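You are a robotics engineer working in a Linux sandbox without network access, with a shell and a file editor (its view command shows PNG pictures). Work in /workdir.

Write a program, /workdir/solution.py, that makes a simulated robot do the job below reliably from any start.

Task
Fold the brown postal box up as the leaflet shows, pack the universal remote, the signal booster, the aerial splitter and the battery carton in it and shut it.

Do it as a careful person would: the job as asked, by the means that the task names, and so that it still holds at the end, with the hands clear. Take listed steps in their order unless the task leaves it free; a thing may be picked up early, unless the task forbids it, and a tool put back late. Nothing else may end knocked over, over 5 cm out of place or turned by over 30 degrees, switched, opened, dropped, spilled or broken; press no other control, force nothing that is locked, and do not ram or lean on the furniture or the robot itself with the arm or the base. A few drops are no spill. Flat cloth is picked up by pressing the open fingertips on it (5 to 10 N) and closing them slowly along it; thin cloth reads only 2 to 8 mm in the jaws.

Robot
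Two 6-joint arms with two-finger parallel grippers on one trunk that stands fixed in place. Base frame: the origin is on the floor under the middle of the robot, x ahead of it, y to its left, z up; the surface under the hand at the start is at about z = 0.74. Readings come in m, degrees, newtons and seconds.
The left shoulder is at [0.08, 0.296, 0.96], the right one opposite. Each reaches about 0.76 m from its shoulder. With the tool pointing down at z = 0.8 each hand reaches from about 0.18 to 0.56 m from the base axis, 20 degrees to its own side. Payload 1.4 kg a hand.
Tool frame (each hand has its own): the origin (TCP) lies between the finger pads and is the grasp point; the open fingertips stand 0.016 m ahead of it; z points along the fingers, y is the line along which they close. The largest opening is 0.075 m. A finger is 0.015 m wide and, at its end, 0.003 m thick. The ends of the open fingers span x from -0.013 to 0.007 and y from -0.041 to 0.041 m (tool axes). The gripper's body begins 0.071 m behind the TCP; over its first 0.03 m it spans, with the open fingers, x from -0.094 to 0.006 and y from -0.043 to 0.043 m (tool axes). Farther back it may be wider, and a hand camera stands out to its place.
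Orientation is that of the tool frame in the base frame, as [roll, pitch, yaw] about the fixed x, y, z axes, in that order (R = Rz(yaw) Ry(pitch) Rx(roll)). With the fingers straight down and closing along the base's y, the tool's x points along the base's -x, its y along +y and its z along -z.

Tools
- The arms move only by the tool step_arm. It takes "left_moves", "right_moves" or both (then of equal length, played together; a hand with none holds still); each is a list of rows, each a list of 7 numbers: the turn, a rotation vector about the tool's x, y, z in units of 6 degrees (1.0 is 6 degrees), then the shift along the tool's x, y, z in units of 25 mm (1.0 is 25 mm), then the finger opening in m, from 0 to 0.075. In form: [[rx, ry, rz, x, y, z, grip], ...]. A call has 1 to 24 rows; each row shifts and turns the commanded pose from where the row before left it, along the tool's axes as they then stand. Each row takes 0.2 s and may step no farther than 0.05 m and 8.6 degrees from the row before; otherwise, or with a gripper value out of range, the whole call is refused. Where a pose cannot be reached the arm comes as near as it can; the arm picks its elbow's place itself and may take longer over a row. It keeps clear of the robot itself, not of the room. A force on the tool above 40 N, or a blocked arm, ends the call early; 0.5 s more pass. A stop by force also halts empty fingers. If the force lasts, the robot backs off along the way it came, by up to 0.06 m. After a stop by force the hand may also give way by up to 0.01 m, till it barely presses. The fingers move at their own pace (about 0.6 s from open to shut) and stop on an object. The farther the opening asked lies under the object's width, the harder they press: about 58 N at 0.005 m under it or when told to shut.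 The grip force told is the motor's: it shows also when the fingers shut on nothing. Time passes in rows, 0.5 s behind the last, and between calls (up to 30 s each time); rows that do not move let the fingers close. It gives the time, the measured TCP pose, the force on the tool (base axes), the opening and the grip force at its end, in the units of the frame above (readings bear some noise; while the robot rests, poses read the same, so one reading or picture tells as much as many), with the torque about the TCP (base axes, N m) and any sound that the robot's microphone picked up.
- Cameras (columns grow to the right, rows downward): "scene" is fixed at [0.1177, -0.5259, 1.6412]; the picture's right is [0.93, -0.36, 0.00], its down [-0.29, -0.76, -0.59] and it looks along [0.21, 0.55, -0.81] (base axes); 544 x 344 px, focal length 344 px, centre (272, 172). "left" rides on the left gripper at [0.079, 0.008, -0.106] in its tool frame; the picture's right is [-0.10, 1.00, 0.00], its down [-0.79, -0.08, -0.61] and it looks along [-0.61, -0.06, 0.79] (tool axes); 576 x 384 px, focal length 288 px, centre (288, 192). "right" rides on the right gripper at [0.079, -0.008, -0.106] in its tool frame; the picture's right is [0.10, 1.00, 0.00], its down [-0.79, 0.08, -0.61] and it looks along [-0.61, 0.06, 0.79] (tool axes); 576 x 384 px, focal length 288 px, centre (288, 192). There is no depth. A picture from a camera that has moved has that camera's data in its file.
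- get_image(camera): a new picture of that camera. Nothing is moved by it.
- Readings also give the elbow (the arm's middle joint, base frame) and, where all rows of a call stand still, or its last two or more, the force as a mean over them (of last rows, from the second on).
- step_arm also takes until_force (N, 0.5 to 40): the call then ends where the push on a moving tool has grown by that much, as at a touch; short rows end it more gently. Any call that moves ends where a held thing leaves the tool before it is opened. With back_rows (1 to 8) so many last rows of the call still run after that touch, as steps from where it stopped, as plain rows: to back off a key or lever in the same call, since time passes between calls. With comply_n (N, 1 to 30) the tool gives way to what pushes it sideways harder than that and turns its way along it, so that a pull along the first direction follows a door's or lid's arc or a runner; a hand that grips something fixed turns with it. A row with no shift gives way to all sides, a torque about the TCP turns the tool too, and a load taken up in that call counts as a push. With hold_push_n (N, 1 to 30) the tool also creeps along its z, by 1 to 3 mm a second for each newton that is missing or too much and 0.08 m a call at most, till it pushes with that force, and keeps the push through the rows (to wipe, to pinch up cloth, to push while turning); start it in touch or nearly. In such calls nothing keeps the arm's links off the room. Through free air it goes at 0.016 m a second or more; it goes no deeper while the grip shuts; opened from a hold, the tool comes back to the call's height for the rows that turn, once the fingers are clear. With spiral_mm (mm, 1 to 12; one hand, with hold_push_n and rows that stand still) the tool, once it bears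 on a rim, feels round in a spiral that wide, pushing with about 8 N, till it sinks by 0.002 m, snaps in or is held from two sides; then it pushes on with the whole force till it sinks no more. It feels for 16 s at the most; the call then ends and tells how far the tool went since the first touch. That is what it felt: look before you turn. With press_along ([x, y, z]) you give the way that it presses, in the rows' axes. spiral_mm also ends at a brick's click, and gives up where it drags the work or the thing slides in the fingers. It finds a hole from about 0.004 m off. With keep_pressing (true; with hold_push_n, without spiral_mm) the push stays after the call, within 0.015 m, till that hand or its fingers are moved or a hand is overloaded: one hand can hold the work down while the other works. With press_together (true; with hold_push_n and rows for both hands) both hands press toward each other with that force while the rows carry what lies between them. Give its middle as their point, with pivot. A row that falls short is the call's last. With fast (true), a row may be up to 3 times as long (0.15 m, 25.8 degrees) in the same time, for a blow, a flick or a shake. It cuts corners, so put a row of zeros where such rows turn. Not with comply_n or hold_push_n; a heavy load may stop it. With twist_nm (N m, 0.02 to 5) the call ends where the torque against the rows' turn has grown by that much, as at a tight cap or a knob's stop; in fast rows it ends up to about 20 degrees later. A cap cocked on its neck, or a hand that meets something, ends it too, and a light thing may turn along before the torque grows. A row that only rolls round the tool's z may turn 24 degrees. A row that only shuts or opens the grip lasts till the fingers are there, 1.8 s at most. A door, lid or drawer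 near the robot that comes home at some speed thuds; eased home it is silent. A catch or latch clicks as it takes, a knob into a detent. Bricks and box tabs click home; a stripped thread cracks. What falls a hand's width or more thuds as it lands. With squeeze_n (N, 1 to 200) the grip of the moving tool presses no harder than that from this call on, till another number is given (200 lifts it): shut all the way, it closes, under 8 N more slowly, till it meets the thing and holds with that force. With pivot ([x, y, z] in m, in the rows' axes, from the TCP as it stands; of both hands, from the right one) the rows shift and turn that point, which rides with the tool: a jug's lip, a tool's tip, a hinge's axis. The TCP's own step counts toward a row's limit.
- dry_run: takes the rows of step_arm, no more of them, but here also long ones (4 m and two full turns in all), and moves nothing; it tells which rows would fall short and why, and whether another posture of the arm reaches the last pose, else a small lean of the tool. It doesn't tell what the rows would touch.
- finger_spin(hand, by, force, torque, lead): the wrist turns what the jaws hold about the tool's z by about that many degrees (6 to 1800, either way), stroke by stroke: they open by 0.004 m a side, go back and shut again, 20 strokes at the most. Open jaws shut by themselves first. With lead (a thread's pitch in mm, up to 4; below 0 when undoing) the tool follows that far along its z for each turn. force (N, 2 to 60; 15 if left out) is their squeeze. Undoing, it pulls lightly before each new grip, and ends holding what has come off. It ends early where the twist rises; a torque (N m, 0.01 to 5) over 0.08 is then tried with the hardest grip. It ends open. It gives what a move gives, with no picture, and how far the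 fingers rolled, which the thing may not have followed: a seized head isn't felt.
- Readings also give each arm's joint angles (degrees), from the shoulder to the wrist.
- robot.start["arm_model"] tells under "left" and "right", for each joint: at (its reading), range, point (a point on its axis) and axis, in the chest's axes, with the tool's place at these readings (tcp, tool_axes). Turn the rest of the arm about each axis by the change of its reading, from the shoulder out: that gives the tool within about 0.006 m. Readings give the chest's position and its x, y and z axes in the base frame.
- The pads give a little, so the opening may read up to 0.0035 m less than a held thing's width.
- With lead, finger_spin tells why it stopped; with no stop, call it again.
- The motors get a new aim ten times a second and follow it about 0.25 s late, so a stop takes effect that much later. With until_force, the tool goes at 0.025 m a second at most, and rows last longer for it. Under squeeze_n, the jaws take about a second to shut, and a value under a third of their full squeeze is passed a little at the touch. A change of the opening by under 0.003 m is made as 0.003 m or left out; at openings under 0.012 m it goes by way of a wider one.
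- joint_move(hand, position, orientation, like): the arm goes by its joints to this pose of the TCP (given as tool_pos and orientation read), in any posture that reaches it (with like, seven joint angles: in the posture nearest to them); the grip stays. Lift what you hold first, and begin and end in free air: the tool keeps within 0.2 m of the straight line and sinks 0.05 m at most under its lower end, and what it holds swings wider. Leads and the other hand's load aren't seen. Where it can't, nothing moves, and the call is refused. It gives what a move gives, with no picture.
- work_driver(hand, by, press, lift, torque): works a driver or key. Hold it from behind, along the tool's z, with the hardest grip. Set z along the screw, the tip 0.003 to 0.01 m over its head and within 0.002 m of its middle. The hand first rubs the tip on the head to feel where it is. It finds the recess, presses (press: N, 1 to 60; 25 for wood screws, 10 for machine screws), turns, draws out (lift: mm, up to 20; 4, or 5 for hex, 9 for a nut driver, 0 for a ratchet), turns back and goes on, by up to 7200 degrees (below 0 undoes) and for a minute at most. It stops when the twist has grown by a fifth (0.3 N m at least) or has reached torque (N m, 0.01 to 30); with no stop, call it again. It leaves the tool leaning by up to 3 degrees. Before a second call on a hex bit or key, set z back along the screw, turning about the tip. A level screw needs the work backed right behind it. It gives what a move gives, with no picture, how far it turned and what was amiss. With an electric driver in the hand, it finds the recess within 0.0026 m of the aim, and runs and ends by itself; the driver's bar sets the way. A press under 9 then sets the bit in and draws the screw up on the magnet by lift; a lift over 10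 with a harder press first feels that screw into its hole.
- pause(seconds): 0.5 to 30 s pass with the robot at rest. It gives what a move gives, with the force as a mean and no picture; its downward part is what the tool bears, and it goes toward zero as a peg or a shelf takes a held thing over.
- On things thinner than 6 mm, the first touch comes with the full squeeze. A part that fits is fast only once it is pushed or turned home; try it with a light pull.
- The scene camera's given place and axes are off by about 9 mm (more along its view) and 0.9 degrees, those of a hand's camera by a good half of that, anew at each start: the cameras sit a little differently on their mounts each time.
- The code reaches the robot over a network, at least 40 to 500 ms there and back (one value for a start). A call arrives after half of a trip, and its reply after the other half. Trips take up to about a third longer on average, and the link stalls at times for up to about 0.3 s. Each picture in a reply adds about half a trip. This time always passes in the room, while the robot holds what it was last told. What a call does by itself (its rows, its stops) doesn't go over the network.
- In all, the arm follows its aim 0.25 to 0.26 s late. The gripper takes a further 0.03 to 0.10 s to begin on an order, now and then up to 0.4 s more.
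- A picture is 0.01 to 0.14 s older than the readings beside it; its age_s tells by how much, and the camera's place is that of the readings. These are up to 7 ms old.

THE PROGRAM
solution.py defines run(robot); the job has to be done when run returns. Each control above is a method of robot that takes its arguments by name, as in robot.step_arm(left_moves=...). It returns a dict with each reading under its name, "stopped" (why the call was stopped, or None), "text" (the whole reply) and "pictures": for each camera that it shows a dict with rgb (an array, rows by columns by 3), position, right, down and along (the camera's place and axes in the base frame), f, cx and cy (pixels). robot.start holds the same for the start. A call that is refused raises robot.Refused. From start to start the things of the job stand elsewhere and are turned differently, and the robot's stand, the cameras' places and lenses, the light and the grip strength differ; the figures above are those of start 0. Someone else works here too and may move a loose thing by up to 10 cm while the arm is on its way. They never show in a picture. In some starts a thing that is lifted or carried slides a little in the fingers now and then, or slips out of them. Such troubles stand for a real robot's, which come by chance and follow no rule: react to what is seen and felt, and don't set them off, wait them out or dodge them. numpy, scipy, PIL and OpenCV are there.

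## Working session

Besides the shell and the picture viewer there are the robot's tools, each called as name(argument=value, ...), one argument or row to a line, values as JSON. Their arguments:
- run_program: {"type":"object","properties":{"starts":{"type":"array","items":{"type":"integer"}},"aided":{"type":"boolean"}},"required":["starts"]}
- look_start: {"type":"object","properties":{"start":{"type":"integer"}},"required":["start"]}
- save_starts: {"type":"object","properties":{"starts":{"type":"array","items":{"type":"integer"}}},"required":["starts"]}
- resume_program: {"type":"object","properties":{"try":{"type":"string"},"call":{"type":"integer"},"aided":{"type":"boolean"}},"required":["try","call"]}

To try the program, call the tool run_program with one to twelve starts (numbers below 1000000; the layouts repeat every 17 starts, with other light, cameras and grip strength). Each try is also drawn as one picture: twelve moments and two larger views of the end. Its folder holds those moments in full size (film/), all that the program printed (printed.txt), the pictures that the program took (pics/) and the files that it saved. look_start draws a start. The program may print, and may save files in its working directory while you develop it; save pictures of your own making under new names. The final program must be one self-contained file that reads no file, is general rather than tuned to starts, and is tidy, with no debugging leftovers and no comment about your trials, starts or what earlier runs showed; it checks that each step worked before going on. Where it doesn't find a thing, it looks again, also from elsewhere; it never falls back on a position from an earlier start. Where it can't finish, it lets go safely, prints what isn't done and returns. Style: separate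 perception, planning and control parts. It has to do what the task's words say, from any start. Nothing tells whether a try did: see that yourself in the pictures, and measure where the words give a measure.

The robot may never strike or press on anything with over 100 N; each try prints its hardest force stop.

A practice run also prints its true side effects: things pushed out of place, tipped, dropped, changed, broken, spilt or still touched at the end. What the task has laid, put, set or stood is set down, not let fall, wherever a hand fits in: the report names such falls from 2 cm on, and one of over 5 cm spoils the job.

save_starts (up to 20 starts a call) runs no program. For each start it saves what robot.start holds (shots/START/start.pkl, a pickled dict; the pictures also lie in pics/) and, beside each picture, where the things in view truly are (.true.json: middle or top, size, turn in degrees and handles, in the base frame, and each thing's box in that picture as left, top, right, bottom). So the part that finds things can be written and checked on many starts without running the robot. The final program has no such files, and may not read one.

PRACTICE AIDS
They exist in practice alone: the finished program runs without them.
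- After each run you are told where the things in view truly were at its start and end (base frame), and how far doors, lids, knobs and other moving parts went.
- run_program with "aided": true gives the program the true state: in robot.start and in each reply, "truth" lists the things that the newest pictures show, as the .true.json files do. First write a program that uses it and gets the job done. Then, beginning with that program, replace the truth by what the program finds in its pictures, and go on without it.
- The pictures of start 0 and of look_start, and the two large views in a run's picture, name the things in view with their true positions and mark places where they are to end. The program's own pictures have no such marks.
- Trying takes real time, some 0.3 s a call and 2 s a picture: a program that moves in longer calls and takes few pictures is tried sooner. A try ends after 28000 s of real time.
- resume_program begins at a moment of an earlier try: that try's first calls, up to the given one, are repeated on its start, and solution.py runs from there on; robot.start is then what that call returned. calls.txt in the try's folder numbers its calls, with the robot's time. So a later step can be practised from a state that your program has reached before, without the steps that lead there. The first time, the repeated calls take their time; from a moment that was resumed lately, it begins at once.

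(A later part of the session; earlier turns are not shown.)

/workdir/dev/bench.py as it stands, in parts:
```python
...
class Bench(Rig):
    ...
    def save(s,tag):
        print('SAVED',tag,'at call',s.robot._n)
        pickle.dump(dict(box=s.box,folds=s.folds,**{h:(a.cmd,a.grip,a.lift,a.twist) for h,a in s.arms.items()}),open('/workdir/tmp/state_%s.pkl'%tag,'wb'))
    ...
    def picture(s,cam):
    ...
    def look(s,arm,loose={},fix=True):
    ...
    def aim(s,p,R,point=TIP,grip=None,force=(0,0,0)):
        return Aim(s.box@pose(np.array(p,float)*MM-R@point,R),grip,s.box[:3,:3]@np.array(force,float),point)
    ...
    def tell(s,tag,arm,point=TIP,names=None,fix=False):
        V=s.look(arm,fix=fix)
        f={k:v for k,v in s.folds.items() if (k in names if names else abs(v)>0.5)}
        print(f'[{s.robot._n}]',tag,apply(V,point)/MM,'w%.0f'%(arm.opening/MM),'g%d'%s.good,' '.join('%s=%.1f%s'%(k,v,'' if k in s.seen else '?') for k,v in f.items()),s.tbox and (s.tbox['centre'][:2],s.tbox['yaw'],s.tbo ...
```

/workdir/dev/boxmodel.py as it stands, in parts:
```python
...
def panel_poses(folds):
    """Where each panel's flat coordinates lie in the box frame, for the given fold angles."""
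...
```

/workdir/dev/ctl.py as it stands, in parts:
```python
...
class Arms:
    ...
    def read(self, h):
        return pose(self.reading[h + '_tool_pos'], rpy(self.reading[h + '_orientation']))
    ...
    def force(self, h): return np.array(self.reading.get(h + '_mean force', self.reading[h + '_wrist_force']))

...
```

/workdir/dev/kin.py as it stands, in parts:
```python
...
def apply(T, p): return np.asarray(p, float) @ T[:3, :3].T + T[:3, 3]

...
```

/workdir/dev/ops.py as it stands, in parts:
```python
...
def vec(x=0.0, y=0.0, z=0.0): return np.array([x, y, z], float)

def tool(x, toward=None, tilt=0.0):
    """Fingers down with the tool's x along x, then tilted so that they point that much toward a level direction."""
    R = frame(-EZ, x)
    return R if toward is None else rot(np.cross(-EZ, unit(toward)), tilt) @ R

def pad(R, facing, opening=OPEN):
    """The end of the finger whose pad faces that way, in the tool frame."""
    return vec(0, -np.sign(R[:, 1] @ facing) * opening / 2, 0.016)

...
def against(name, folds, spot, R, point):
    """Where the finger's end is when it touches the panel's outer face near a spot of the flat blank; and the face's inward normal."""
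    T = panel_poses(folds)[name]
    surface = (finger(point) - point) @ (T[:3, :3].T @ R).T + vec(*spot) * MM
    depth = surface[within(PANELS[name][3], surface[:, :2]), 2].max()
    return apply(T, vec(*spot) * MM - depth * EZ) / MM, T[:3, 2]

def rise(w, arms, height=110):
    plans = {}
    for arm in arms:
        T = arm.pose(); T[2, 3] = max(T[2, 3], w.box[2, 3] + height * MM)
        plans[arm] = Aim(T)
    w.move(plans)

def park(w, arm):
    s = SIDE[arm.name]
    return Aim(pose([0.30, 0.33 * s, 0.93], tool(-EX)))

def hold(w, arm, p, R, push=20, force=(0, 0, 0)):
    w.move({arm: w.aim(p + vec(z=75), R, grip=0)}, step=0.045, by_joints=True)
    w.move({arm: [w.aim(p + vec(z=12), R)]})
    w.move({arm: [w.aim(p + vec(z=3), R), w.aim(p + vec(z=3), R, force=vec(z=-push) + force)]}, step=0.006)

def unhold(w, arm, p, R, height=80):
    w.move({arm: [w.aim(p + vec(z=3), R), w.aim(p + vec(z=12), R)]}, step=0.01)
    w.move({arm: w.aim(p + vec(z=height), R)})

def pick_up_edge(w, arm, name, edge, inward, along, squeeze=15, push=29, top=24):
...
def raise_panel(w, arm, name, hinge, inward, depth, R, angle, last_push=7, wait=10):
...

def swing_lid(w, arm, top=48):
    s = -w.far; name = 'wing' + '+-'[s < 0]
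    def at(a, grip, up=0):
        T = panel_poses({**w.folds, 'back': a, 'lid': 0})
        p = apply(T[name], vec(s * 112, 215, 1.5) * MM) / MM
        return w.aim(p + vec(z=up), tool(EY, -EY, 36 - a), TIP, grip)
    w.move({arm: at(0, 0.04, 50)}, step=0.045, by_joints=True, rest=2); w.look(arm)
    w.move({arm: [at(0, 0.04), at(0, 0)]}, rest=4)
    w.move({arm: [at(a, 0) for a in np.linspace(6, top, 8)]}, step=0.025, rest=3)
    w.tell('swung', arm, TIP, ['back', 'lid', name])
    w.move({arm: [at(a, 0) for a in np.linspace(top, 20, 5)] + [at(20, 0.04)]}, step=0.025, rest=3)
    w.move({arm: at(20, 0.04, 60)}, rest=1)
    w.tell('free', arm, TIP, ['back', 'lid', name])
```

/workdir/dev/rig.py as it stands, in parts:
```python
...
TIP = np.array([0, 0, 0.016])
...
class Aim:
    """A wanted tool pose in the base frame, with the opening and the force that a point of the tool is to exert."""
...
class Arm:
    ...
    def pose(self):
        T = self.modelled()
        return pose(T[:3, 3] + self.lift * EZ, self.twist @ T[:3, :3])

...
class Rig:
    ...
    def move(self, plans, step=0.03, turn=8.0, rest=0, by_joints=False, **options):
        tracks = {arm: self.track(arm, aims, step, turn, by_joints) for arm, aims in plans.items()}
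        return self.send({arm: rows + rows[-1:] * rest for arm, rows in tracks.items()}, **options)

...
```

```bash
cd /workdir; cat dev/see.py dev/bench.py solution.py; cat runs/028_start0/solution.py
```

```text
from boxmodel import *
import cv2
from scipy.ndimage import map_coordinates


def camera_pose(picture):
    U, _, V = np.linalg.svd(np.c_[picture['right'], picture['down'], picture['along']])
    return pose(picture['position'], U @ V)


def project(picture, camera, points):
    d = apply(inv(camera), points)
    return d[..., :2] / np.maximum(d[..., 2:], 1e-3) * picture['f'] + [picture['cx'] - 0.5, picture['cy'] - 0.5]


def rays(picture, camera, pixels):
    d = (np.asarray(pixels, float) - [picture['cx'] - 0.5, picture['cy'] - 0.5]) / picture['f']
    return np.concatenate([d, np.ones(d.shape[:-1] + (1,))], -1) @ camera[:3, :3].T


def _outline_samples():
    rows = []
    for k, (_, _, _, outline) in enumerate(PANELS.values()):
        for a, b in zip(outline, np.roll(outline, -1, 0)):
            length = np.linalg.norm(b - a)
            t = (b - a) / length
            for s in np.linspace(0.003, length - 0.003, int(length / 0.004)) if length > 0.012 else []:
                rows.append([k, *(a + s * t), t[1], -t[0]])
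    rows = np.array(rows)
    return rows[:, 0].astype(int), rows[:, 1:3], rows[:, 3:]


EDGE_PANEL, EDGE_POINT, EDGE_NORMAL = _outline_samples()


def card_depth(poses, origin, directions):
    """How far along each direction the first card is met (inf where there is none)."""
    depth = np.full(len(directions), np.inf)
    for name, T in poses.items():
        o, d = apply(inv(T), origin), directions @ T[:3, :3]
        for z in (0, CARD * MM):
            t = (z - o[2]) / np.where(np.abs(d[:, 2]) < 1e-9, 1e-9, d[:, 2])
            hit = (t > 0) & within(PANELS[name][3], o[:2] + t[:, None] * d[:, :2])
            depth = np.where(hit, np.minimum(depth, t), depth)
    return depth


def placed(folds, panel, points):
    T = np.array(list(panel_poses(folds).values()))[panel]
    return np.einsum('nij,nj->ni', T[:, :3, :3], points) + T[:, :3, 3]


def silhouette(picture, camera, folds):
    """Points of the card's outline against its surroundings: panel, flat place, pixel and outward normal."""
    poses = panel_poses(folds)
    T = np.array(list(poses.values()))[EDGE_PANEL]
    eye = np.einsum('nji,nj->ni', T[:, :3, :3], camera[:3, 3] - T[:, :3, 3])
    faces_eye = ((eye[:, :2] - EDGE_POINT) * EDGE_NORMAL).sum(1) > 0
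    flat = np.c_[EDGE_POINT, np.where(faces_eye == (eye[:, 2] > 0), 0, CARD * MM)]
    zero = np.zeros(len(flat))
    at = lambda shift: project(picture, camera, placed(folds, EDGE_PANEL, flat + shift))
    u = at(0)
    t = at(1e-4 * np.c_[-EDGE_NORMAL[:, 1], EDGE_NORMAL[:, 0], zero]) - u
    n = np.c_[t[:, 1], -t[:, 0]] / np.maximum(np.linalg.norm(t, axis=1), 1e-9)[:, None]
    n *= np.sign((n * (at(1e-4 * np.c_[EDGE_NORMAL, zero]) - u)).sum(1))[:, None]
    height, width = picture['rgb'].shape[:2]
    keep = (apply(inv(camera), placed(folds, EDGE_PANEL, flat))[:, 2] > 0.04) & (u > 3).all(1) & (u < [width - 4, height - 4]).all(1)
    keep = np.nonzero(keep)[0]
    for out in (1.5, 5):
        keep = keep[np.isinf(card_depth(poses, camera[:3, 3], rays(picture, camera, u[keep] + out * n[keep])))]
    return EDGE_PANEL[keep], flat[keep], u[keep], n[keep]


def find_edges(picture, u, n, reach):
    """Along each normal, the step from card brown to table blue: its offset in pixels, and whether there is one."""
    s = np.arange(-reach - 3, reach + 3.01, 0.5)
    Q = u[:, None] + n[:, None] * s[None, :, None]
    rgb = picture['rgb'].astype(np.float32)
    warm = map_coordinates(rgb[..., 0] - rgb[..., 2], [Q[..., 1], Q[..., 0]], order=1)
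    hue = warm / (map_coordinates(rgb.sum(2), [Q[..., 1], Q[..., 0]], order=1) + 40)
    step = (warm[:, 4:-8] - warm[:, 8:-4]) * ((hue[:, :-12] > 0.07) & (hue[:, 12:] < -0.04))
    i, best = np.arange(len(u)), step.argmax(1)
    found = (step[i, best] > 10) & (best > 0) & (best < step.shape[1] - 1)
    k = np.clip(best, 1, step.shape[1] - 2)
    bend = np.minimum(step[i, k - 1] - 2 * step[i, k] + step[i, k + 1], -1e-3)
    return s[6:-6][k] + 0.5 * np.clip(0.5 * (step[i, k - 1] - step[i, k + 1]) / bend, -1, 1), found


def solve(residuals, x, count, scale, rounds=3):
    """Gauss-Newton; the first count residuals are down-weighted where they are outliers."""
    for _ in range(rounds):
        r = residuals(x)
        J = np.stack([(residuals(x + 1e-3 * e) - r) / 1e-3 for e in np.eye(len(x))], 1)
        w = np.ones(len(r))
        w[:count] = 1 / (1 + (r[:count] / scale) ** 2)
        H = J.T @ (J * w[:, None])
        x = x - np.linalg.solve(H, J.T @ (w * r))
    return x, np.linalg.inv(H)


def fit_view(picture, camera, folds, loose={}, shift=0.008, turn=2.0, reaches=(24, 14, 8, 4, 3)):
    """Refines a camera's pose in the box frame and the loose fold angles (name: spread)."""
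    def state(x):
        bent = dict(folds)
        for (name, spread), v in zip(loose.items(), x[6:]):
            bent[name] += spread * v
        return camera @ pose(x[:3] * shift, rotv(np.radians(x[3:6] * turn))), bent
    x = np.zeros(6 + len(loose))
    for reach in reaches:
        panel, flat, u, n = silhouette(picture, *state(x))
        offset, found = find_edges(picture, u, n, reach)
        panel, flat, n, seen = panel[found], flat[found], n[found], (u + n * offset[:, None])[found]

        def residuals(x):
            C, bent = state(x)
            return np.r_[((project(picture, C, placed(bent, panel, flat)) - seen) * n).sum(1) / 1.5, x]
        x, cov = solve(residuals, x, len(n), reach / 5)
    miss = np.abs(residuals(x)[:len(n)]) * 1.5
    C, bent = state(x)
    return dict(camera=C, folds=bent, x=x, cov=cov, good=int((miss < 1).sum()), n=len(found), rms=np.sqrt(np.mean(np.minimum(miss, 1) ** 2)) if len(miss) else 1,
                obs=(panel, flat, n, seen))
"""practice bench: start-0 calibration, truth for folds"""
from rig import *
np.set_printoptions(precision=1,suppress=True,linewidth=200)
DQ={'left':np.array([.09,1.49,-1.35,.25,.31,-3.2]),'right':np.array([.13,.92,-1.23,1.06,.39,-3.98])}
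TN={'left side':'side-','right side':'side+','front wall':'front','wall top':'rim','inner wall':'inner','back wall':'back','lid':'lid','lid flap':'flap','left front ear':'front ear-','right front ear':'front ear+','left back ear':'back ear-','right back ear':'back ear+','left lid wing':'wing-','right lid wing':'wing+'}
LOG=[]
class Bench(Rig):
    def __init__(s,robot,state=None):
        Rig.__init__(s,robot)
        M=pickle.load(open('/workdir/tmp/M0.pkl','rb'))
        for h,a in s.arms.items(): a.offsets=DQ[h]; a.mount=M[h]
        s.box=pose([0.321,0.082,0.74],rot(EZ,-177)); s.folds=dict(FLAT); s.far=-1
        s.F,s.L=s.arms['left'],s.arms['right']; s.tbox=None; s.things={}
        if state:
            d=pickle.load(open('/workdir/tmp/state_%s.pkl'%state,'rb')); s.box,s.folds=d['box'],d['folds']
            for h,a in s.arms.items(): a.cmd,a.grip,a.lift,a.twist=d[h]
    def save(s,tag):
        print('SAVED',tag,'at call',s.robot._n)
        pickle.dump(dict(box=s.box,folds=s.folds,**{h:(a.cmd,a.grip,a.lift,a.twist) for h,a in s.arms.items()}),open('/workdir/tmp/state_%s.pkl'%tag,'wb'))
    def note(s,r):
        Rig.note(s,r)
        odd=[l for l in r['text'].split('\n') if not l.startswith(('time','left_','right_','chest','left joints','right joints','stops so far'))]
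        with open('steps.txt','a') as f:
            print('[%d] t=%.1f'%(s.robot._n,r['time']),odd or '',file=f)
            for a in s.arms.values():
                print('    ',a.name[0],'cmd',a.cmd[:3,3]/MM,'read-cmd',(a.read[:3,3]-a.cmd[:3,3])/MM,np.degrees(logr(a.read[:3,:3]@a.cmd[:3,:3].T)),'F',a.force,'w%.1f'%(a.opening/MM),'lift%.1f'%(a.lift/MM),'q',a.joints.round(),file=f)
        if odd: print('  [%d]'%s.robot._n,odd)
    def send(s,tracks,**o):
        if getattr(s,'dry',0):
            rows={}
            for arm,track in tracks.items():
                last=arm.cmd; rows[arm.name+'_moves']=[]
                for T,g in track[:24]:
                    D=inv(last)@T; last=T
                    rows[arm.name+'_moves'].append([*map(float,np.degrees(logr(D[:3,:3]))/6),*map(float,D[:3,3]/0.025),float(np.clip(g,0,OPEN))])
            n=max(map(len,rows.values()))
            for k in rows: rows[k]+=[[0]*6+[rows[k][-1][6]]]*(n-len(rows[k]))
            with open('steps.txt','a') as f: print('DRY',s.robot.dry_run(**rows)['text'],file=f)
        return Rig.send(s,tracks,**o)
    def picture(s,cam):
        p=Rig.picture(s,cam); s.seen=[]
        for t in s.shot.get('truth',[]):
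            n=t['name'].replace('brown postal box','').strip(); s.things[n]=t
            if n=='': s.tbox=t
            if n in TN: s.folds[TN[n]]=t['now']; s.seen.append(TN[n])
        LOG.append(dict(n=s.robot._n,cam=cam,pic=p,reading={k:v for k,v in s.reading.items() if k!='pictures'},truth=s.shot.get('truth'),box=s.box,folds=dict(s.folds)))
        pickle.dump(LOG,open('log.pkl','wb'))
        return p
    def look(s,arm,loose={},fix=True):
        p=s.picture(arm.name)
        if s.tbox and '' in [t['name'].replace('brown postal box','').strip() for t in s.shot['truth']]:
            tb=pose([*s.tbox['centre'][:2],0.74],rot(EZ,s.tbox['yaw']))
            if gap(tb,s.box)[0]>0.008 or gap(tb,s.box)[1]>2.5: s.box=tb
        r=fit_view(p,inv(s.box)@arm.pose()@arm.mount,s.folds,shift=0.004,turn=1.0,reaches=(16,8,4,3)); V=r['camera']@inv(arm.mount); s.good=r['good']
        if fix and r['good']>25:
            T=arm.modelled(); D=T[:3,:3]@V[:3,:3].T; Rz=rot(EZ,np.degrees(np.arctan2(D[1,0]-D[0,1],D[0,0]+D[1,1])))
            s.box=pose([*(T[:3,3]-Rz@V[:3,3])[:2],0.74],Rz); W=s.box@V
            arm.lift=W[2,3]-T[2,3]; arm.twist=W[:3,:3]@T[:3,:3].T
        return V
    def aim(s,p,R,point=TIP,grip=None,force=(0,0,0)):
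        return Aim(s.box@pose(np.array(p,float)*MM-R@point,R),grip,s.box[:3,:3]@np.array(force,float),point)
    def where(s,arm,point=TIP): return apply(inv(s.box)@arm.pose(),point)/MM
    def tell(s,tag,arm,point=TIP,names=None,fix=False):
        V=s.look(arm,fix=fix)
        f={k:v for k,v in s.folds.items() if (k in names if names else abs(v)>0.5)}
        print(f'[{s.robot._n}]',tag,apply(V,point)/MM,'w%.0f'%(arm.opening/MM),'g%d'%s.good,' '.join('%s=%.1f%s'%(k,v,'' if k in s.seen else '?') for k,v in f.items()),s.tbox and (s.tbox['centre'][:2],s.tbox['yaw'],s.tbox['tilt']))
import sys; sys.path.insert(0,'/workdir/dev')
from bench import *
from ops import *
def run(robot):
    w=Bench(robot,'e'); F,L=w.F,w.L
    tuck_inner(w,F); w.save('f')
import sys; sys.path.insert(0,'/workdir/dev')
from bench import *
from ops import *
def run(robot):
    w=Bench(robot,'f'); F,L=w.F,w.L
    unhold(w,L,vec(20,15),tool(vec(-w.far),-EY,32),100)
    w.move({L:park(w,L)},by_joints=True,step=0.045)
    press_top(w,F); w.save('g')
    RH=tool(vec(-w.far),EY,32); p=vec(15,150)
    for s in (1,-1):
        inward=vec(-s); name='wing'+'+-'[s<0]
        w.move({F:w.aim(vec(15,60,130),RH,grip=0)},by_joints=True)
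        pick_up_edge(w,L,name,vec(s*138.4,228),inward,EY)
        R=tool(EY,inward*8-EY*15,17)
        w.move({L:w.aim(vec(s*148,238,25),R,pad(R,inward))})
        hold(w,F,p,RH)
        raise_panel(w,L,name,vec(s*96.8,238),inward,41.6,R,170,8,12)
        rise(w,[L]); unhold(w,F,p,RH)
    w.save('h')
    w.move({F:w.aim(vec(15,60,130),RH,grip=0)},by_joints=True)
    pick_up_edge(w,L,'flap',vec(15,325),-EY,vec(1))
    R=tool(vec(1),-EY,8)
    w.move({L:w.aim(vec(15,335,25),R,pad(R,-EY))})
    hold(w,F,p,RH)
    raise_panel(w,L,'flap',vec(15,283.5),-EY,41.5,R,180,12,18)
    rise(w,[L]); unhold(w,F,p,RH); w.save('i')
```

View /workdir/start0/pics/000_scene.png

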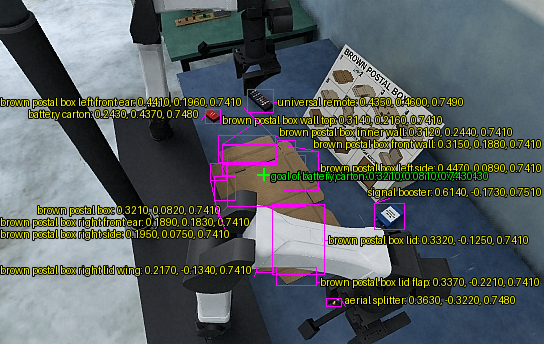

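View /workdir/tmp/leaf15.png

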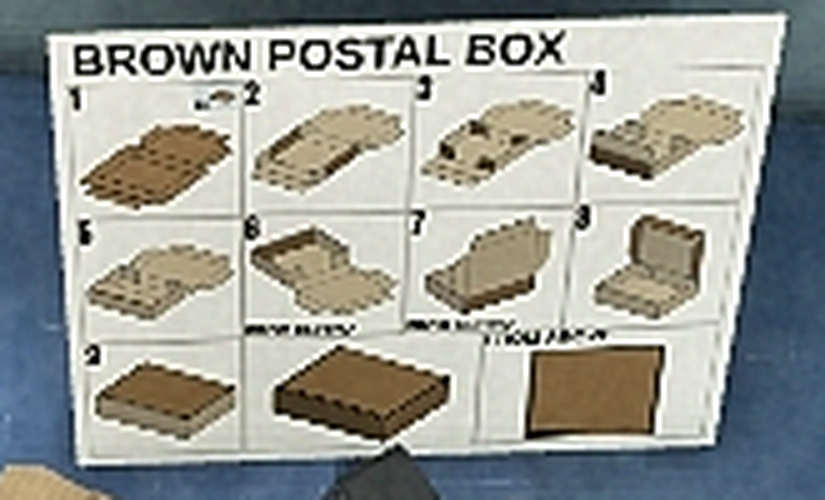

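```bash
cd /workdir
ls runs/030_start0 runs/030_start0/film; cat runs/030_start0/printed.txt | tail -20; cat runs/028_start0/printed.txt | tail -40; cat shots/0/pics/000_scene.true.json | head -c 6000
```

```text
runs/030_start0:
calls.txt
film
film.png
log.pkl
pics
printed.txt
solution.py
steps.txt

runs/030_start0/film:
00_218s.png
01_218s.png
02_231s.png
03_231s.png
04_231s.png
05_244s.png
06_244s.png
07_265s.png
08_265s.png
09_265s.png
10_265s.png
11_265s.png
[3] down F5 [ 10.8 -66.6  39.4] w38 g38 front=88.3 rim=86.4 inner=29.9 side+=87.5? front ear+=90.6 side-=88.7 front ear-=91.3 ([0.379, 0.052], -180.0, 0)
[5] near F6 [ 13.4 -66.5  13. ] w35 g28 front=90.5 rim=98.0 inner=47.6 side+=87.5? front ear+=91.7 side-=90.4 front ear-=91.9 ([0.379, 0.052], -180.0, 0)
  [6] ['stopped in row 5 (left hand): the held thing left the tool; the commanded pose is now the measured one']
[8] tabs F4 [ 13.4 -73.4  11.9] w22 g21 front=88.5 rim=83.1 inner=80.3 side+=87.5? front ear+=89.5 side-=89.0 front ear-=89.5 ([0.379, 0.052], -180.0, 0)
[10] clamp [ 12.7 -79.1  11.5] w8 g28 front=90.0 rim=70.5 inner=109.7 side+=87.5? front ear+=89.6 side-=88.4 front ear-=89.6 ([0.379, 0.052], -180.0, 0)
[12] drawn F6 g20 [ 12.6 -79.   11.3] w9 g28 front=90.0 rim=70.5 inner=109.6 ([0.379, 0.052], -180.0, 0)
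[14] drawn F8 g13 [ 12.4 -79.   11.4] w9 g28 front=89.9 rim=70.7 inner=109.4 ([0.379, 0.052], -180.0, 0)
[16] drawn F8 g7 [ 12.6 -79.   11. ] w9 g28 front=89.8 rim=75.3 inner=105.0 ([0.379, 0.052], -180.0, 0)
  [18] ['heard: click, click']
[19] top F18 [ 13.5 -77.7  53.4] w0 g47 front=89.5 rim=81.6 inner=97.5 ([0.379, 0.052], -180.0, 0)
[21] top F29 [ 13.5 -77.2  52.4] w0 g47 front=89.8 rim=90.3 inner=88.9 ([0.379, 0.052], -180.0, 0)
[24] free [ 12.9 -75.8  96.9] w0 g58 front=89.4 rim=90.4 inner=88.8 side+=87.5? front ear+=89.6 back ear+=85.4 side-=89.2 front ear-=89.6 back ear-=88.4 ([0.379, 0.052], -180.0, 0)
SAVED f at call 24
[8] top F14 [ -0.6 -76.5  53.2] w0 g182 front=51.9 rim=54.1 inner=67.7 ([0.379, 0.052], -180.0, 0)
[10] top F25 [ -0.5 -76.3  52.9] w0 g185 front=52.6 rim=50.6 inner=71.5 ([0.379, 0.052], -180.0, 0)
[12] top F29 [ -0.5 -75.9  52.8] w0 g181 front=53.2 rim=49.2 inner=72.9 ([0.379, 0.052], -180.0, 0)
[14] free [ -0.2 -76.3  96.3] w0 g230 front=51.4 rim=49.1 inner=62.2 side+=89.0 front ear+=86.5 side-=87.1 front ear-=85.8 ([0.379, 0.052], -180.0, 0)
SAVED g at call 14
[23] rolled [ 66.5 202.1   1.4] w54 g68 wing+=5.5 ([0.378, 0.052], -180.0, 0)
[25] let go [ 71.2 206.7  26.5] w75 g68 wing+=5.5 ([0.378, 0.053], 180.0, 0)
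[34] pushed F22 [135.5 212.6  14.1] w75 g88 wing+=20.4 ([0.379, 0.051], -177.0, 0)
[36] free [118.4 214.4  26.2] w75 g151 front=51.3? rim=49.1? inner=62.1? side+=88.8 front ear+=86.3 back ear+=85.4 wing+=19.9 side-=87.0 front ear-=85.8? back ear-=88.4 ([0.379, 0.051], -176.0, 0)
[48] rolled [-76.1 198.8   2.3] w40 g56 wing-=5.4 ([0.38, 0.05], -175.0, 0)
[50] let go [-74.4 206.1  23.8] w75 g172 wing-=5.4 ([0.381, 0.05], -175.0, 0)
[59] pushed F7 [-137.7  211.4    8.9] w75 g147 wing-=13.2 ([0.378, 0.049], -178.0, 0)
[61] free [-118.6  214.5   18.7] w75 g141 front=51.1? rim=49.1? inner=62.0 side+=88.8 front ear+=86.3? back ear+=85.4 wing+=19.9 side-=86.9 front ear-=85.8? back ear-=88.0 wing-=11.8 ([0.378, 0.049], -178.0, 0)
SAVED h at call 64
  [71] ['stops so far: 1, the hardest at 44 N', 'stopped in row 4 (right hand): the force on the tool passed its limit at 44 N (the readings are from after the stop); the commanded pose is now the measured one']
  [72] ['stops so far: 2, the hardest at 52 N', 'stopped in row 3 (right hand): the force on the tool passed its limit at 52 N (the readings are from after the stop); the commanded pose is now the measured one']
[73] rolled [ 21.8 230.   16.1] w71 g78 flap=-0.0 ([0.378, 0.047], -178.0, 0)
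  [74] ['stops so far: 2, the hardest at 52 N']
[75] let go [ 22.6 260.1  19.5] w75 g96 flap=0.1 ([0.377, 0.045], -178.0, 0)
  [76] ['stops so far: 2, the hardest at 52 N']
  [77] ['stops so far: 2, the hardest at 52 N']
  [78] ['stops so far: 2, the hardest at 52 N']
  [79] ['stops so far: 2, the hardest at 52 N']
  [80] ['stops so far: 2, the hardest at 52 N']
  [82] ['stops so far: 2, the hardest at 52 N']
  [83] ['stops so far: 2, the hardest at 52 N']
[84] pushed F27 [ 21.4 322.   16.1] w75 g80 flap=20.3 ([0.378, 0.047], -179.0, 0)
  [85] ['stops so far: 2, the hardest at 52 N']
[86] free [ 21.  305.3  24. ] w75 g60 front=50.6 rim=49.1? inner=61.9 flap=19.9 side+=88.7 front ear+=86.3? back ear+=85.2 wing+=19.9 side-=86.9 front ear-=85.8? back ear-=87.9 wing-=11.8 ([0.378, 0.047], -179.0, 0)
  [87] ['stops so far: 2, the hardest at 52 N']
  [88] ['stops so far: 2, the hardest at 52 N']
  [89] ['stops so far: 2, the hardest at 52 N']
SAVED i at call 89
{"time_s": 0.0, "things": [{"name": "brown postal box", "centre": [0.321, 0.082, 0.741], "size": [0.203, 0.163, 0.003], "yaw": -177.0, "tilt": 0, "foot_top_z": [0.74, 0.743], "box": [227, 155, 305, 206]}, {"name": "universal remote", "centre": [0.435, 0.46, 0.749], "size": [0.042, 0.14, 0.019], "yaw": -163.0, "tilt": 0, "foot_top_z": [0.74, 0.759], "box": [247, 89, 273, 112]}, {"name": "brown postal box inside", "top": [0.321, 0.081, 0.743], "size": [0.176, 0.126], "yaw": -177.0}, {"name": "signal booster", "centre": [0.614, -0.173, 0.751], "size": [0.046, 0.083, 0.022], "yaw": -76.0, "tilt": 0, "foot_top_z": [0.74, 0.762], "box": [374, 203, 404, 229]}, {"name": "aerial splitter", "centre": [0.363, -0.322, 0.748], "size": [0.048, 0.046, 0.017], "yaw": 140.0, "tilt": 0, "foot_top_z": [0.74, 0.757], "box": [326, 298, 341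, 306]}, {"name": "battery carton", "centre": [0.243, 0.437, 0.748], "size": [0.031, 0.054, 0.016], "yaw": -157.0, "tilt": 0, "foot_top_z": [0.74, 0.756], "box": [205, 109, 220, 123]}, {"name": "brown postal box inner wall", "centre": [0.312, 0.244, 0.741], "handles": [[0.311, 0.26, 0.741]], "moves": "turns", "axis": [1.0, 0.05, 0.0], "pivot": [0.313, 0.219, 0.741], "now": -0.0, "shut_open": [90.0, 0.0], "box": [218, 135, 275, 162]}, {"name": "brown postal box wall top", "centre": [0.314, 0.216, 0.741], "moves": "turns", "axis": [1.0, 0.05, 0.0], "pivot": [0.314, 0.213, 0.741], "now": -0.0, "shut_open": [90.0, 0.0], "box": [222, 144, 276, 164]}, {"name": "brown postal box lid flap", "centre": [0.337, -0.221, 0.741], "handles": [[0.338, -0.234, 0.741]], "moves": "turns", "axis": [-1.0, -0.05, 0.0], "pivot": [0.336, -0.201, 0.741], "now": 0.0, "shut_open": [90.0, 0.0], "box": [276, 267, 316, 285]}, {"name": "brown postal box front wall", "centre": [0.315, 0.188, 0.741], "moves": "turns", "axis": [1.0, 0.05, 0.0], "pivot": [0.316, 0.164, 0.741], "now": -0.0, "shut_open": [90.0, 0.0], "box": [222, 145, 283, 175]}, {"name": "brown postal box left front ear", "centre": [0.441, 0.196, 0.741], "handles": [[0.43, 0.219, 0.741]], "moves": "turns", "axis": [1.0, 0.05, 0.0], "pivot": [0.443, 0.167, 0.741], "now": -0.0, "shut_open": [90.0, 0.0], "box": [277, 140, 295, 155]}, {"name": "brown postal box right front ear", "centre": [0.189, 0.183, 0.741], "handles": [[0.192, 0.206, 0.741]], "moves": "turns", "axis": [1.0, 0.05, 0.0], "pivot": [0.19, 0.153, 0.741], "now": -0.0, "shut_open": [90.0, 0.0], "box": [210, 163, 226, 180]}, {"name": "brown postal box left side", "centre": [0.447, 0.089, 0.741], "moves": "turns", "axis": [0.05, -1.0, 0.0], "pivot": [0.422, 0.088, 0.741], "now": 0.0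, "shut_open": [90.0, 0.0], "box": [283, 151, 318, 190]}, {"name": "brown postal box right side", "centre": [0.195, 0.075, 0.741], "moves": "turns", "axis": [-0.05, 1.0, 0.0], "pivot": [0.219, 0.077, 0.741], "now": 0.0, "shut_open": [90.0, 0.0], "box": [214, 176, 235, 200]}, {"name": "brown postal box right lid wing", "centre": [0.217, -0.134, 0.741], "handles": [[0.203, -0.146, 0.741]], "moves": "turns", "axis": [-0.05, 1.0, 0.0], "pivot": [0.235, -0.13, 0.741], "now": 0.0, "shut_open": [90.0, 0.0], "box": [256, 267, 273, 272]}, {"name": "brown postal box lid", "centre": [0.332, -0.125, 0.741], "moves": "turns", "axis": [-1.0, -0.05, 0.0], "pivot": [0.328, -0.048, 0.741], "now": 0.0, "shut_open": [90.0, 0.0], "box": [272, 204, 324, 274]}]}
```

```bash
cd /workdir; cat > solution.py <<'E'
import sys; sys.path.insert(0,'/workdir/dev')
from bench import *
from ops import *
def run(robot):
    w=Bench(robot,'f'); F,L=w.F,w.L
    unhold(w,L,vec(20,15),tool(vec(-w.far),-EY,32),100)
    w.move({L:park(w,L)},by_joints=True,step=0.045)
    RH=tool(vec(-w.far),EY,32); p=vec(15,150)
    for s in (1,-1):
        inward=vec(-s); name='wing'+'+-'[s<0]
        w.move({F:w.aim(vec(15,60,130),RH,grip=0)},by_joints=True)
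        pick_up_edge(w,L,name,vec(s*138.4,228),inward,EY)
        R=tool(EY,inward*8-EY*15,17)
        w.move({L:w.aim(vec(s*148,238,25),R,pad(R,inward))})
        hold(w,F,p,RH)
        raise_panel(w,L,name,vec(s*96.8,238),inward,41.6,R,166,12,12)
        rise(w,[L]); unhold(w,F,p,RH)
    w.save('h')
    w.move({F:w.aim(vec(15,60,130),RH,grip=0)},by_joints=True)
    pick_up_edge(w,L,'flap',vec(15,325),-EY,vec(1))
    R=tool(vec(1),-EY,8)
    w.move({L:w.aim(vec(15,335,25),R,pad(R,-EY))})
    hold(w,F,p,RH)
    raise_panel(w,L,'flap',vec(15,283.5),-EY,41.5,R,178,20,18)
    rise(w,[L]); unhold(w,F,p,RH); w.save('i')
E
```

```text
(no output)
```

resume_program(
  try="030_start0",
  call=161,
  aided=true,
)

```text
start 0: the program ran to its end; ended at 387 s after 78 calls; force stops 0; side effects: none; picture: runs/031_start0/film.png
truly, at the start (base frame, m): brown postal box middle [0.321, 0.082, 0.741], turned -177.0 degrees; universal remote middle [0.435, 0.46, 0.749], turned -163.0 degrees; brown postal box inside top [0.321, 0.081, 0.743], turned -177.0 degrees; signal booster middle [0.614, -0.173, 0.751], turned -76.0 degrees; aerial splitter middle [0.363, -0.322, 0.748], turned 140.0 degrees; battery carton middle [0.243, 0.437, 0.748], turned -157.0 degrees; brown postal box inner wall middle [0.312, 0.244, 0.741], turned to -0.0 degrees (shut 90.0, open 0.0); brown postal box wall top middle [0.314, 0.216, 0.741], turned to -0.0 degrees (shut 90.0, open 0.0); brown postal box lid flap middle [0.337, -0.221, 0.741], turned to 0.0 degrees (shut 90.0, open 0.0); brown postal box front wall middle [0.315, 0.188, 0.741], turned to -0.0 degrees (shut 90.0, open 0.0); brown postal box left front ear middle [0.441, 0.196, 0.741], turned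 to -0.0 degrees (shut 90.0, open 0.0); brown postal box right front ear middle [0.189, 0.183, 0.741], turned to -0.0 degrees (shut 90.0, open 0.0); brown postal box left side middle [0.447, 0.089, 0.741], turned to 0.0 degrees (shut 90.0, open 0.0); brown postal box right side middle [0.195, 0.075, 0.741], turned to 0.0 degrees (shut 90.0, open 0.0); brown postal box right lid wing middle [0.217, -0.134, 0.741], turned to 0.0 degrees (shut 90.0, open 0.0); brown postal box lid middle [0.332, -0.125, 0.741], turned to 0.0 degrees (shut 90.0, open 0.0)
truly, at the end (base frame, m): brown postal box middle [0.379, 0.047, 0.742], turned 180.0 degrees; brown postal box inside top [0.379, 0.045, 0.743], turned 180.0 degrees; signal booster middle [0.614, -0.173, 0.751], turned -76.0 degrees; aerial splitter middle [0.363, -0.322, 0.748], turned 140.0 degrees; battery carton middle [0.243, 0.437, 0.748], turned -157.0 degrees; brown postal box lid flap middle [0.379, -0.233, 0.761], turned to 100.8 degrees (shut 90.0, open 0.0); brown postal box back wall middle [0.379, -0.06, 0.742], turned to -0.0 degrees (shut 90.0, open 0.0); brown postal box right back ear middle [0.305, -0.034, 0.766], turned to 85.3 degrees (shut 90.0, open 0.0); brown postal box lid middle [0.379, -0.161, 0.741], turned to 0.0 degrees (shut 90.0, open 0.0); brown postal box left back ear middle [0.453, -0.032, 0.766], turned to 88.3 degrees (shut 90.0, open 0.0); brown postal box right lid wing middle [0.283, -0.164, 0.76], turned to 94.7 degrees (shut 90.0, open 0.0); brown postal box left lid wing middle [0.473, -0.164, 0.76], turned to 98.8 degrees (shut 90.0, open 0.0); brown postal box left side middle [0.481, 0.047, 0.766], turned to 89.2 degrees (shut 90.0, open 0.0); brown postal box wall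 top middle [0.379, 0.125, 0.791], turned to 90.3 degrees (shut 90.0, open 0.0); brown postal box inner wall middle [0.379, 0.121, 0.766], turned to 88.8 degrees (shut 90.0, open 0.0); brown postal box front wall middle [0.379, 0.129, 0.766], turned to 89.4 degrees (shut 90.0, open 0.0)
truly, parts that move: brown postal box inner wall turns from 90 (shut) to 0 (open) degrees: -0 at the start, -0 to 109.7 on the way, 88.8 at the end; brown postal box wall top turns from 90 (shut) to 0 (open) degrees: -0 at the start, -0 to 98 on the way, 90.3 at the end; brown postal box lid flap turns from 90 (shut) to 0 (open) degrees: 0 at the start, 0 to 172 on the way, 100.8 at the end; brown postal box front wall turns from 90 (shut) to 0 (open) degrees: -0 at the start, -0 to 90.6 on the way, 89.4 at the end; brown postal box left front ear turns from 90 (shut) to 0 (open) degrees: -0 at the start, -0 to 92 on the way, 89.6 at the end; brown postal box right front ear turns from 90 (shut) to 0 (open) degrees: -0 at the start, -0 to 91.8 on the way, 89.6 at the end; brown postal box left side turns from 90 (shut) to 0 (open) degrees: 0 at the start, 0 to 90.4 on the way, 89.2 at the end; brown postal box right side turns from 90 (shut) to 0 (open) degrees: 0 at the start, 0 to 89.5 on the way, 89.5 at the end
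[13] rolled [ 70.2 230.5   3. ] w61 g59 wing+=43.6 ([0.378, 0.052], 180.0, 0)
[15] let go [ 73.7 230.6  27.5] w75 g76 wing+=17.2 ([0.378, 0.052], 180.0, 0)
[24] pushed F6 [ 72.2 242.7  11.7] w75 g120 wing+=166.2 ([0.378, 0.052], 180.0, 0)
[26] free [115.1 239.8  30.4] w75 g143 front=89.4? rim=90.4? inner=88.8 side+=89.5 front ear+=89.6? back ear+=85.4 wing+=94.7 side-=89.2 front ear-=89.6? back ear-=88.4 ([0.378, 0.052], 180.0, 0)
[38] rolled [-68.2 229.8   4.1] w62 g58 wing-=46.6 ([0.379, 0.052], -180.0, 0)
[40] let go [-74.5 230.3  30.6] w75 g127 wing-=19.0 ([0.378, 0.052], 180.0, 0)
[49] pushed F11 [-60.8 244.7   7.6] w75 g72 wing-=172.0 ([0.379, 0.051], 180.0, 0)
[51] free [-111.4  239.5   34.1] w75 g129 front=89.4? rim=90.3 inner=88.8 side+=89.5? front ear+=89.6? back ear+=85.4 wing+=94.7 side-=89.2 front ear-=89.6? back ear-=88.4 wing-=98.8 ([0.379, 0.05], 180.0, 0)
SAVED h at call 54
[63] rolled [ 16.3 253.5   3.4] w64 g60 flap=47.6 ([0.379, 0.048], 180.0, 0)
[65] let go [ 17.3 259.8  28.1] w75 g90 flap=19.3 ([0.379, 0.047], 180.0, 0)
[74] pushed F27 [ 16.4 255.4   6.4] w75 g63 flap=172.0 ([0.379, 0.047], 180.0, 0)
[76] free [ 15.3 300.9  27.8] w75 g89 front=89.4? rim=90.3 inner=88.8 flap=100.8 side+=89.5? front ear+=89.6? back ear+=85.3 wing+=94.7 side-=89.2 front ear-=89.6? back ear-=88.4 wing-=98.8 ([0.379, 0.047], 180.0, 0)
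SAVED i at call 79
```

```bash
cd /workdir
python - <<'E'
import re
s=open('dev/ops.py').read()
s=s[:s.index('def swing_lid')]
s+='''LID = ['back', 'lid', 'flap', 'wing+', 'wing-']

def lid_folds(total):
    back = np.interp(total, [0, 20, 50, 90, 130, 150, 170, 180], [0, 13, 32, 54, 72, 80, 87, 90])
    return {'back': back, 'lid': total - back}

def swing_lid(w, arm, top=52):
    s = -w.far; name = 'wing' + '+-'[s < 0]
    def at(a, grip, up=0):
        T = panel_poses({**w.folds, **lid_folds(a)})
        p = apply(T[name], vec(s * 116, 228, 1.5) * MM) / MM
        return w.aim(p + vec(z=up), tool(EY, -EY, 34 - a), TIP, grip)
    w.move({arm: at(0, 0.04, 50)}, step=0.045, by_joints=True, rest=2); w.look(arm)
    w.move({arm: [at(0, 0.04), at(0, 0)]}, rest=4)
    w.move({arm: [at(a, 0) for a in np.linspace(6, top, 8)]}, step=0.025, rest=3)
    w.tell('swung', arm, TIP, LID)
    w.move({arm: [at(a, 0) for a in np.linspace(top, 20, 5)] + [at(20, 0.04)]}, step=0.025, rest=3)
    w.move({arm: at(20, 0.04, 60)}, rest=1)
    w.tell('free', arm, TIP, LID)

def on_lid(w, total, push=0.0):
    R = tool(vec(-w.far), -EY, np.interp(total, [120, 180], [45, 25]))
    p, n = against('lid', {**w.folds, **lid_folds(total)}, (0, 262), R, TIP)
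    return w.aim(p, R, TIP, 0, n * push)

def sweep_lid(w, arm):
    R = tool(vec(-w.far), -EY, 45)
    w.move({arm: w.aim(vec(0, 305, 110), R, grip=0)}, by_joints=True, step=0.045)
    w.move({arm: [w.aim(vec(0, 300, 8), R), w.aim(vec(0, 275, 6), R)] + [on_lid(w, a, 1) for a in np.arange(20, 91, 10)]}, step=0.025, rest=1)
    w.tell('up', arm, TIP, LID)
    w.move({arm: [on_lid(w, a, 1.5) for a in np.arange(100, 141, 10)]}, step=0.025, rest=1)
    w.tell('over', arm, TIP, LID)
'''
open('dev/ops.py','w').write(s)
E
cat > solution.py <<'E'
import sys; sys.path.insert(0,'/workdir/dev')
from bench import *
from ops import *
def run(robot):
    w=Bench(robot,'i'); F,L=w.F,w.L
    RH=tool(vec(-w.far),EY,32); p=vec(0,-79.5,49)
    w.move({F:w.aim(p+vec(z=50),RH,grip=0)},by_joints=True,rest=2); w.look(F)
    hold(w,F,p,RH,15)
    swing_lid(w,L)
    sweep_lid(w,L); w.picture('left'); w.picture('scene'); w.save('j')
    unhold(w,F,p,RH,30); w.move({F:w.aim(vec(0,-150,110),RH)})
    for a in (150,160,166,172,177,180):
        w.move({L:on_lid(w,a,2 if a<180 else 10)},step=0.008,rest=2); w.picture('left')
        w.tell('a%d F%.0f'%(a,L.force[2]),L,TIP,LID)
    w.move({L:on_lid(w,180,20)},step=0.008,rest=10); w.tell('home',L,TIP,LID)
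    a=on_lid(w,180); a.T[2,3]+=0.15
    w.move({L:a},step=0.01,rest=5); w.picture('left'); w.tell('off',L,TIP,LID)
    robot.pause(seconds=20); w.picture('left'); w.tell('off',L,TIP,LID)
E
```

```text
(no output)
```

resume_program(
  try="031_start0",
  call=239,
  aided=true,
)

```text
start 0: the program crashed; ended at 439 s after 43 calls; force stops 0; side effects: wj box lid is still touched; picture: runs/032_start0/film.png
truly, at the start (base frame, m): brown postal box middle [0.321, 0.082, 0.741], turned -177.0 degrees; universal remote middle [0.435, 0.46, 0.749], turned -163.0 degrees; brown postal box inside top [0.321, 0.081, 0.743], turned -177.0 degrees; signal booster middle [0.614, -0.173, 0.751], turned -76.0 degrees; aerial splitter middle [0.363, -0.322, 0.748], turned 140.0 degrees; battery carton middle [0.243, 0.437, 0.748], turned -157.0 degrees; brown postal box inner wall middle [0.312, 0.244, 0.741], turned to -0.0 degrees (shut 90.0, open 0.0); brown postal box wall top middle [0.314, 0.216, 0.741], turned to -0.0 degrees (shut 90.0, open 0.0); brown postal box lid flap middle [0.337, -0.221, 0.741], turned to 0.0 degrees (shut 90.0, open 0.0); brown postal box front wall middle [0.315, 0.188, 0.741], turned to -0.0 degrees (shut 90.0, open 0.0); brown postal box left front ear middle [0.441, 0.196, 0.741], turned to -0.0 degrees (shut 90.0, open 0.0); brown postal box right front ear middle [0.189, 0.183, 0.741], turned to -0.0 degrees (shut 90.0, open 0.0); brown postal box left side middle [0.447, 0.089, 0.741], turned to 0.0 degrees (shut 90.0, open 0.0); brown postal box right side middle [0.195, 0.075, 0.741], turned to 0.0 degrees (shut 90.0, open 0.0); brown postal box right lid wing middle [0.217, -0.134, 0.741], turned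 to 0.0 degrees (shut 90.0, open 0.0); brown postal box lid middle [0.332, -0.125, 0.741], turned to 0.0 degrees (shut 90.0, open 0.0)
truly, at the end (base frame, m): universal remote middle [0.435, 0.46, 0.749], turned -163.0 degrees; brown postal box inside top [0.391, 0.089, 0.743], turned 179.0 degrees; signal booster middle [0.614, -0.173, 0.751], turned -76.0 degrees; aerial splitter middle [0.363, -0.322, 0.748], turned 140.0 degrees; battery carton middle [0.243, 0.437, 0.748], turned -157.0 degrees; brown postal box lid middle [0.391, 0.086, 0.787], turned to 92.3 degrees (shut 90.0, open 0.0); brown postal box wall top middle [0.393, 0.169, 0.791], turned to 90.3 degrees (shut 90.0, open 0.0); brown postal box lid flap middle [0.392, 0.158, 0.763], turned to 101.6 degrees (shut 90.0, open 0.0); brown postal box inner wall middle [0.393, 0.166, 0.766], turned to 88.9 degrees (shut 90.0, open 0.0); brown postal box front wall middle [0.393, 0.173, 0.766], turned to 89.4 degrees (shut 90.0, open 0.0); brown postal box left side middle [0.493, 0.089, 0.766], turned to 89.5 degrees (shut 90.0, open 0.0); brown postal box back wall middle [0.389, 0.01, 0.766], turned to 90.5 degrees (shut 90.0, open 0.0); leaflet middle [0.673, 0.108, 0.873], turned -81.0 degrees
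truly, parts that move: brown postal box inner wall turns from 90 (shut) to 0 (open) degrees: -0 at the start, -0 to 88.9 on the way, 88.9 at the end; brown postal box wall top turns from 90 (shut) to 0 (open) degrees: -0 at the start, -0 to 90.4 on the way, 90.3 at the end; brown postal box lid flap turns from 90 (shut) to 0 (open) degrees: 0 at the start, 0 to 172 on the way, 101.6 at the end; brown postal box front wall turns from 90 (shut) to 0 (open) degrees: -0 at the start, -0 to 90.4 on the way, 89.4 at the end; brown postal box left front ear turns from 90 (shut) to 0 (open) degrees: -0 at the start, -0 to 89.6 on the way, 89.6 at the end; brown postal box right front ear turns from 90 (shut) to 0 (open) degrees: -0 at the start, -0 to 90 on the way, 90 at the end; brown postal box left side turns from 90 (shut) to 0 (open) degrees: 0 at the start, 0 to 89.5 on the way, 89.5 at the end; brown postal box right side turns from 90 (shut) to 0 (open) degrees: 0 at the start, 0 to 89.5 on the way, 89.5 at the end
[11] swung [ 96.5 172.3 117.9] w2 g160 back=27.9 lid=23.7 flap=100.8 wing+=90.3 wing-=98.8? ([0.379, 0.047], 180.0, 0)
[14] free [ 96.3 216.  120.3] w40 g146 back=27.9? lid=5.3 flap=100.8 wing+=90.4 wing-=98.8? ([0.379, 0.046], 179.0, 0)
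[17] up [  2.4 114.8 163.4] w0 g104 back=62.1 lid=23.1 flap=100.8 wing+=90.4 wing-=98.8 ([0.379, 0.047], -180.0, 1)
[19] over [  3.3  -3.3 129.4] w0 g96 back=90.5 lid=47.1 flap=100.8 wing+=90.4 wing-=98.7 ([0.379, 0.047], -180.0, 0)
SAVED j at call 21
[27] a150 F1 [  2.7 -12.8 113.8] w0 g104 back=90.5 lid=56.1 flap=100.8 wing+=90.4? wing-=98.7? ([0.382, 0.056], -180.0, 0)
[30] a160 F2 [  3.4 -23.3  93. ] w0 g112 back=90.5 lid=68.1 flap=100.8 wing+=90.4? wing-=98.7? ([0.385, 0.067], 180.0, 0)
[33] a166 F2 [  3.5 -28.   79.6] w0 g107 back=90.5 lid=75.4 flap=100.7 wing+=90.4? wing-=98.7? ([0.388, 0.079], 180.0, 0)
[36] a172 F1 [  2.2 -45.9  67.4] w0 g52 back=90.5 lid=82.5 flap=100.6 wing+=90.4? wing-=98.7? ([0.388, 0.079], 180.0, 0)
[39] a177 F1 [  3.2 -53.3  56.6] w0 g52 back=90.5 lid=88.4 flap=100.6 wing+=90.4? wing-=98.7? ([0.388, 0.079], 180.0, 0)
[42] a180 F10 [ -1.5 -37.8  42.5] w0 g78 back=90.5 lid=92.3 flap=100.7 wing+=90.4? wing-=98.7? ([0.388, 0.079], 180.0, 0)
[44] home [ -0.6 -38.3  42. ] w0 g74 back=90.5 lid=92.3 flap=101.6 wing+=90.4? wing-=98.7? ([0.388, 0.079], 180.0, 0)
Traceback (most recent call last):
  File "solution.py", line 17, in run
    w.move({L:a},step=0.01,rest=5); w.picture('left'); w.tell('off',L,TIP,LID)
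    ~~~~~~^^^^^^^^^^^^^^^^^^^^^^^^
  File "/workdir/dev/rig.py", line 122, in move
    tracks = {arm: self.track(arm, aims, step, turn, by_joints) for arm, aims in plans.items()}
                   ~~~~~~~~~~^^^^^^^^^^^^^^^^^^^^^^^^^^^^^^^^^^
  File "/workdir/dev/rig.py", line 110, in track
    T, before, grip = arm.command(aim), grip, grip if aim.grip is None else aim.grip
                      ~~~~~~~~~~~^^^^^
  File "/workdir/dev/rig.py", line 59, in command
    raise Trouble(f'the {self.name} arm cannot reach {T[:3, 3].round(3)}')
rig.Trouble: the right arm cannot reach [0.4 0.1 1. ]
```

View /workdir/runs/032_start0/film.png

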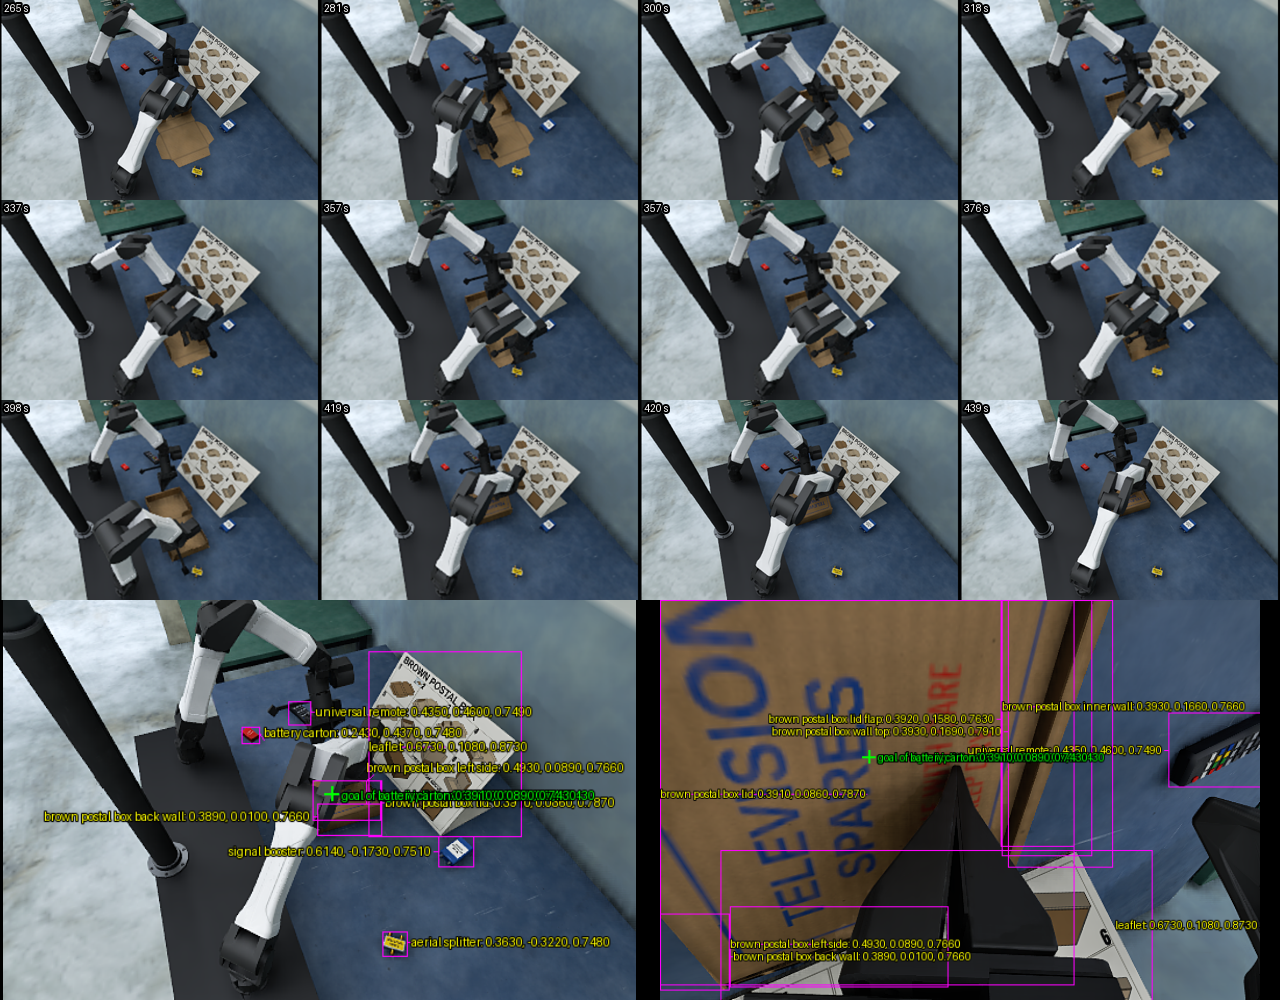

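```bash
cd /workdir; cat > solution.py <<'E'
import sys; sys.path.insert(0,'/workdir/dev')
from bench import *
from ops import *
def run(robot):
    w=Bench(robot,'j'); F,L=w.F,w.L
    for a in (F,L): a.cmd=a.read
    w.box=pose([0.391,0.089,0.74],rot(EZ,179))
    T=L.pose(); T[2,3]+=0.02
    w.move({L:Aim(T)},step=0.004,rest=3); w.picture('left'); w.tell('off',L,TIP,LID)
    T[:3,3]+=[0,-0.1,0.1]
    w.move({L:Aim(T)},step=0.01,rest=3); w.picture('left'); w.tell('off',L,TIP,LID)
    robot.pause(seconds=20); w.picture('left'); w.tell('off',L,TIP,LID)
E
tail -5 runs/032_start0/calls.txt; grep -n heard runs/032_start0/steps.txt
```

```text
278 435.5 s step_arm
279 435.6 s get_image
280 435.8 s get_image
281 439.2 s step_arm
282 439.3 s get_image
```

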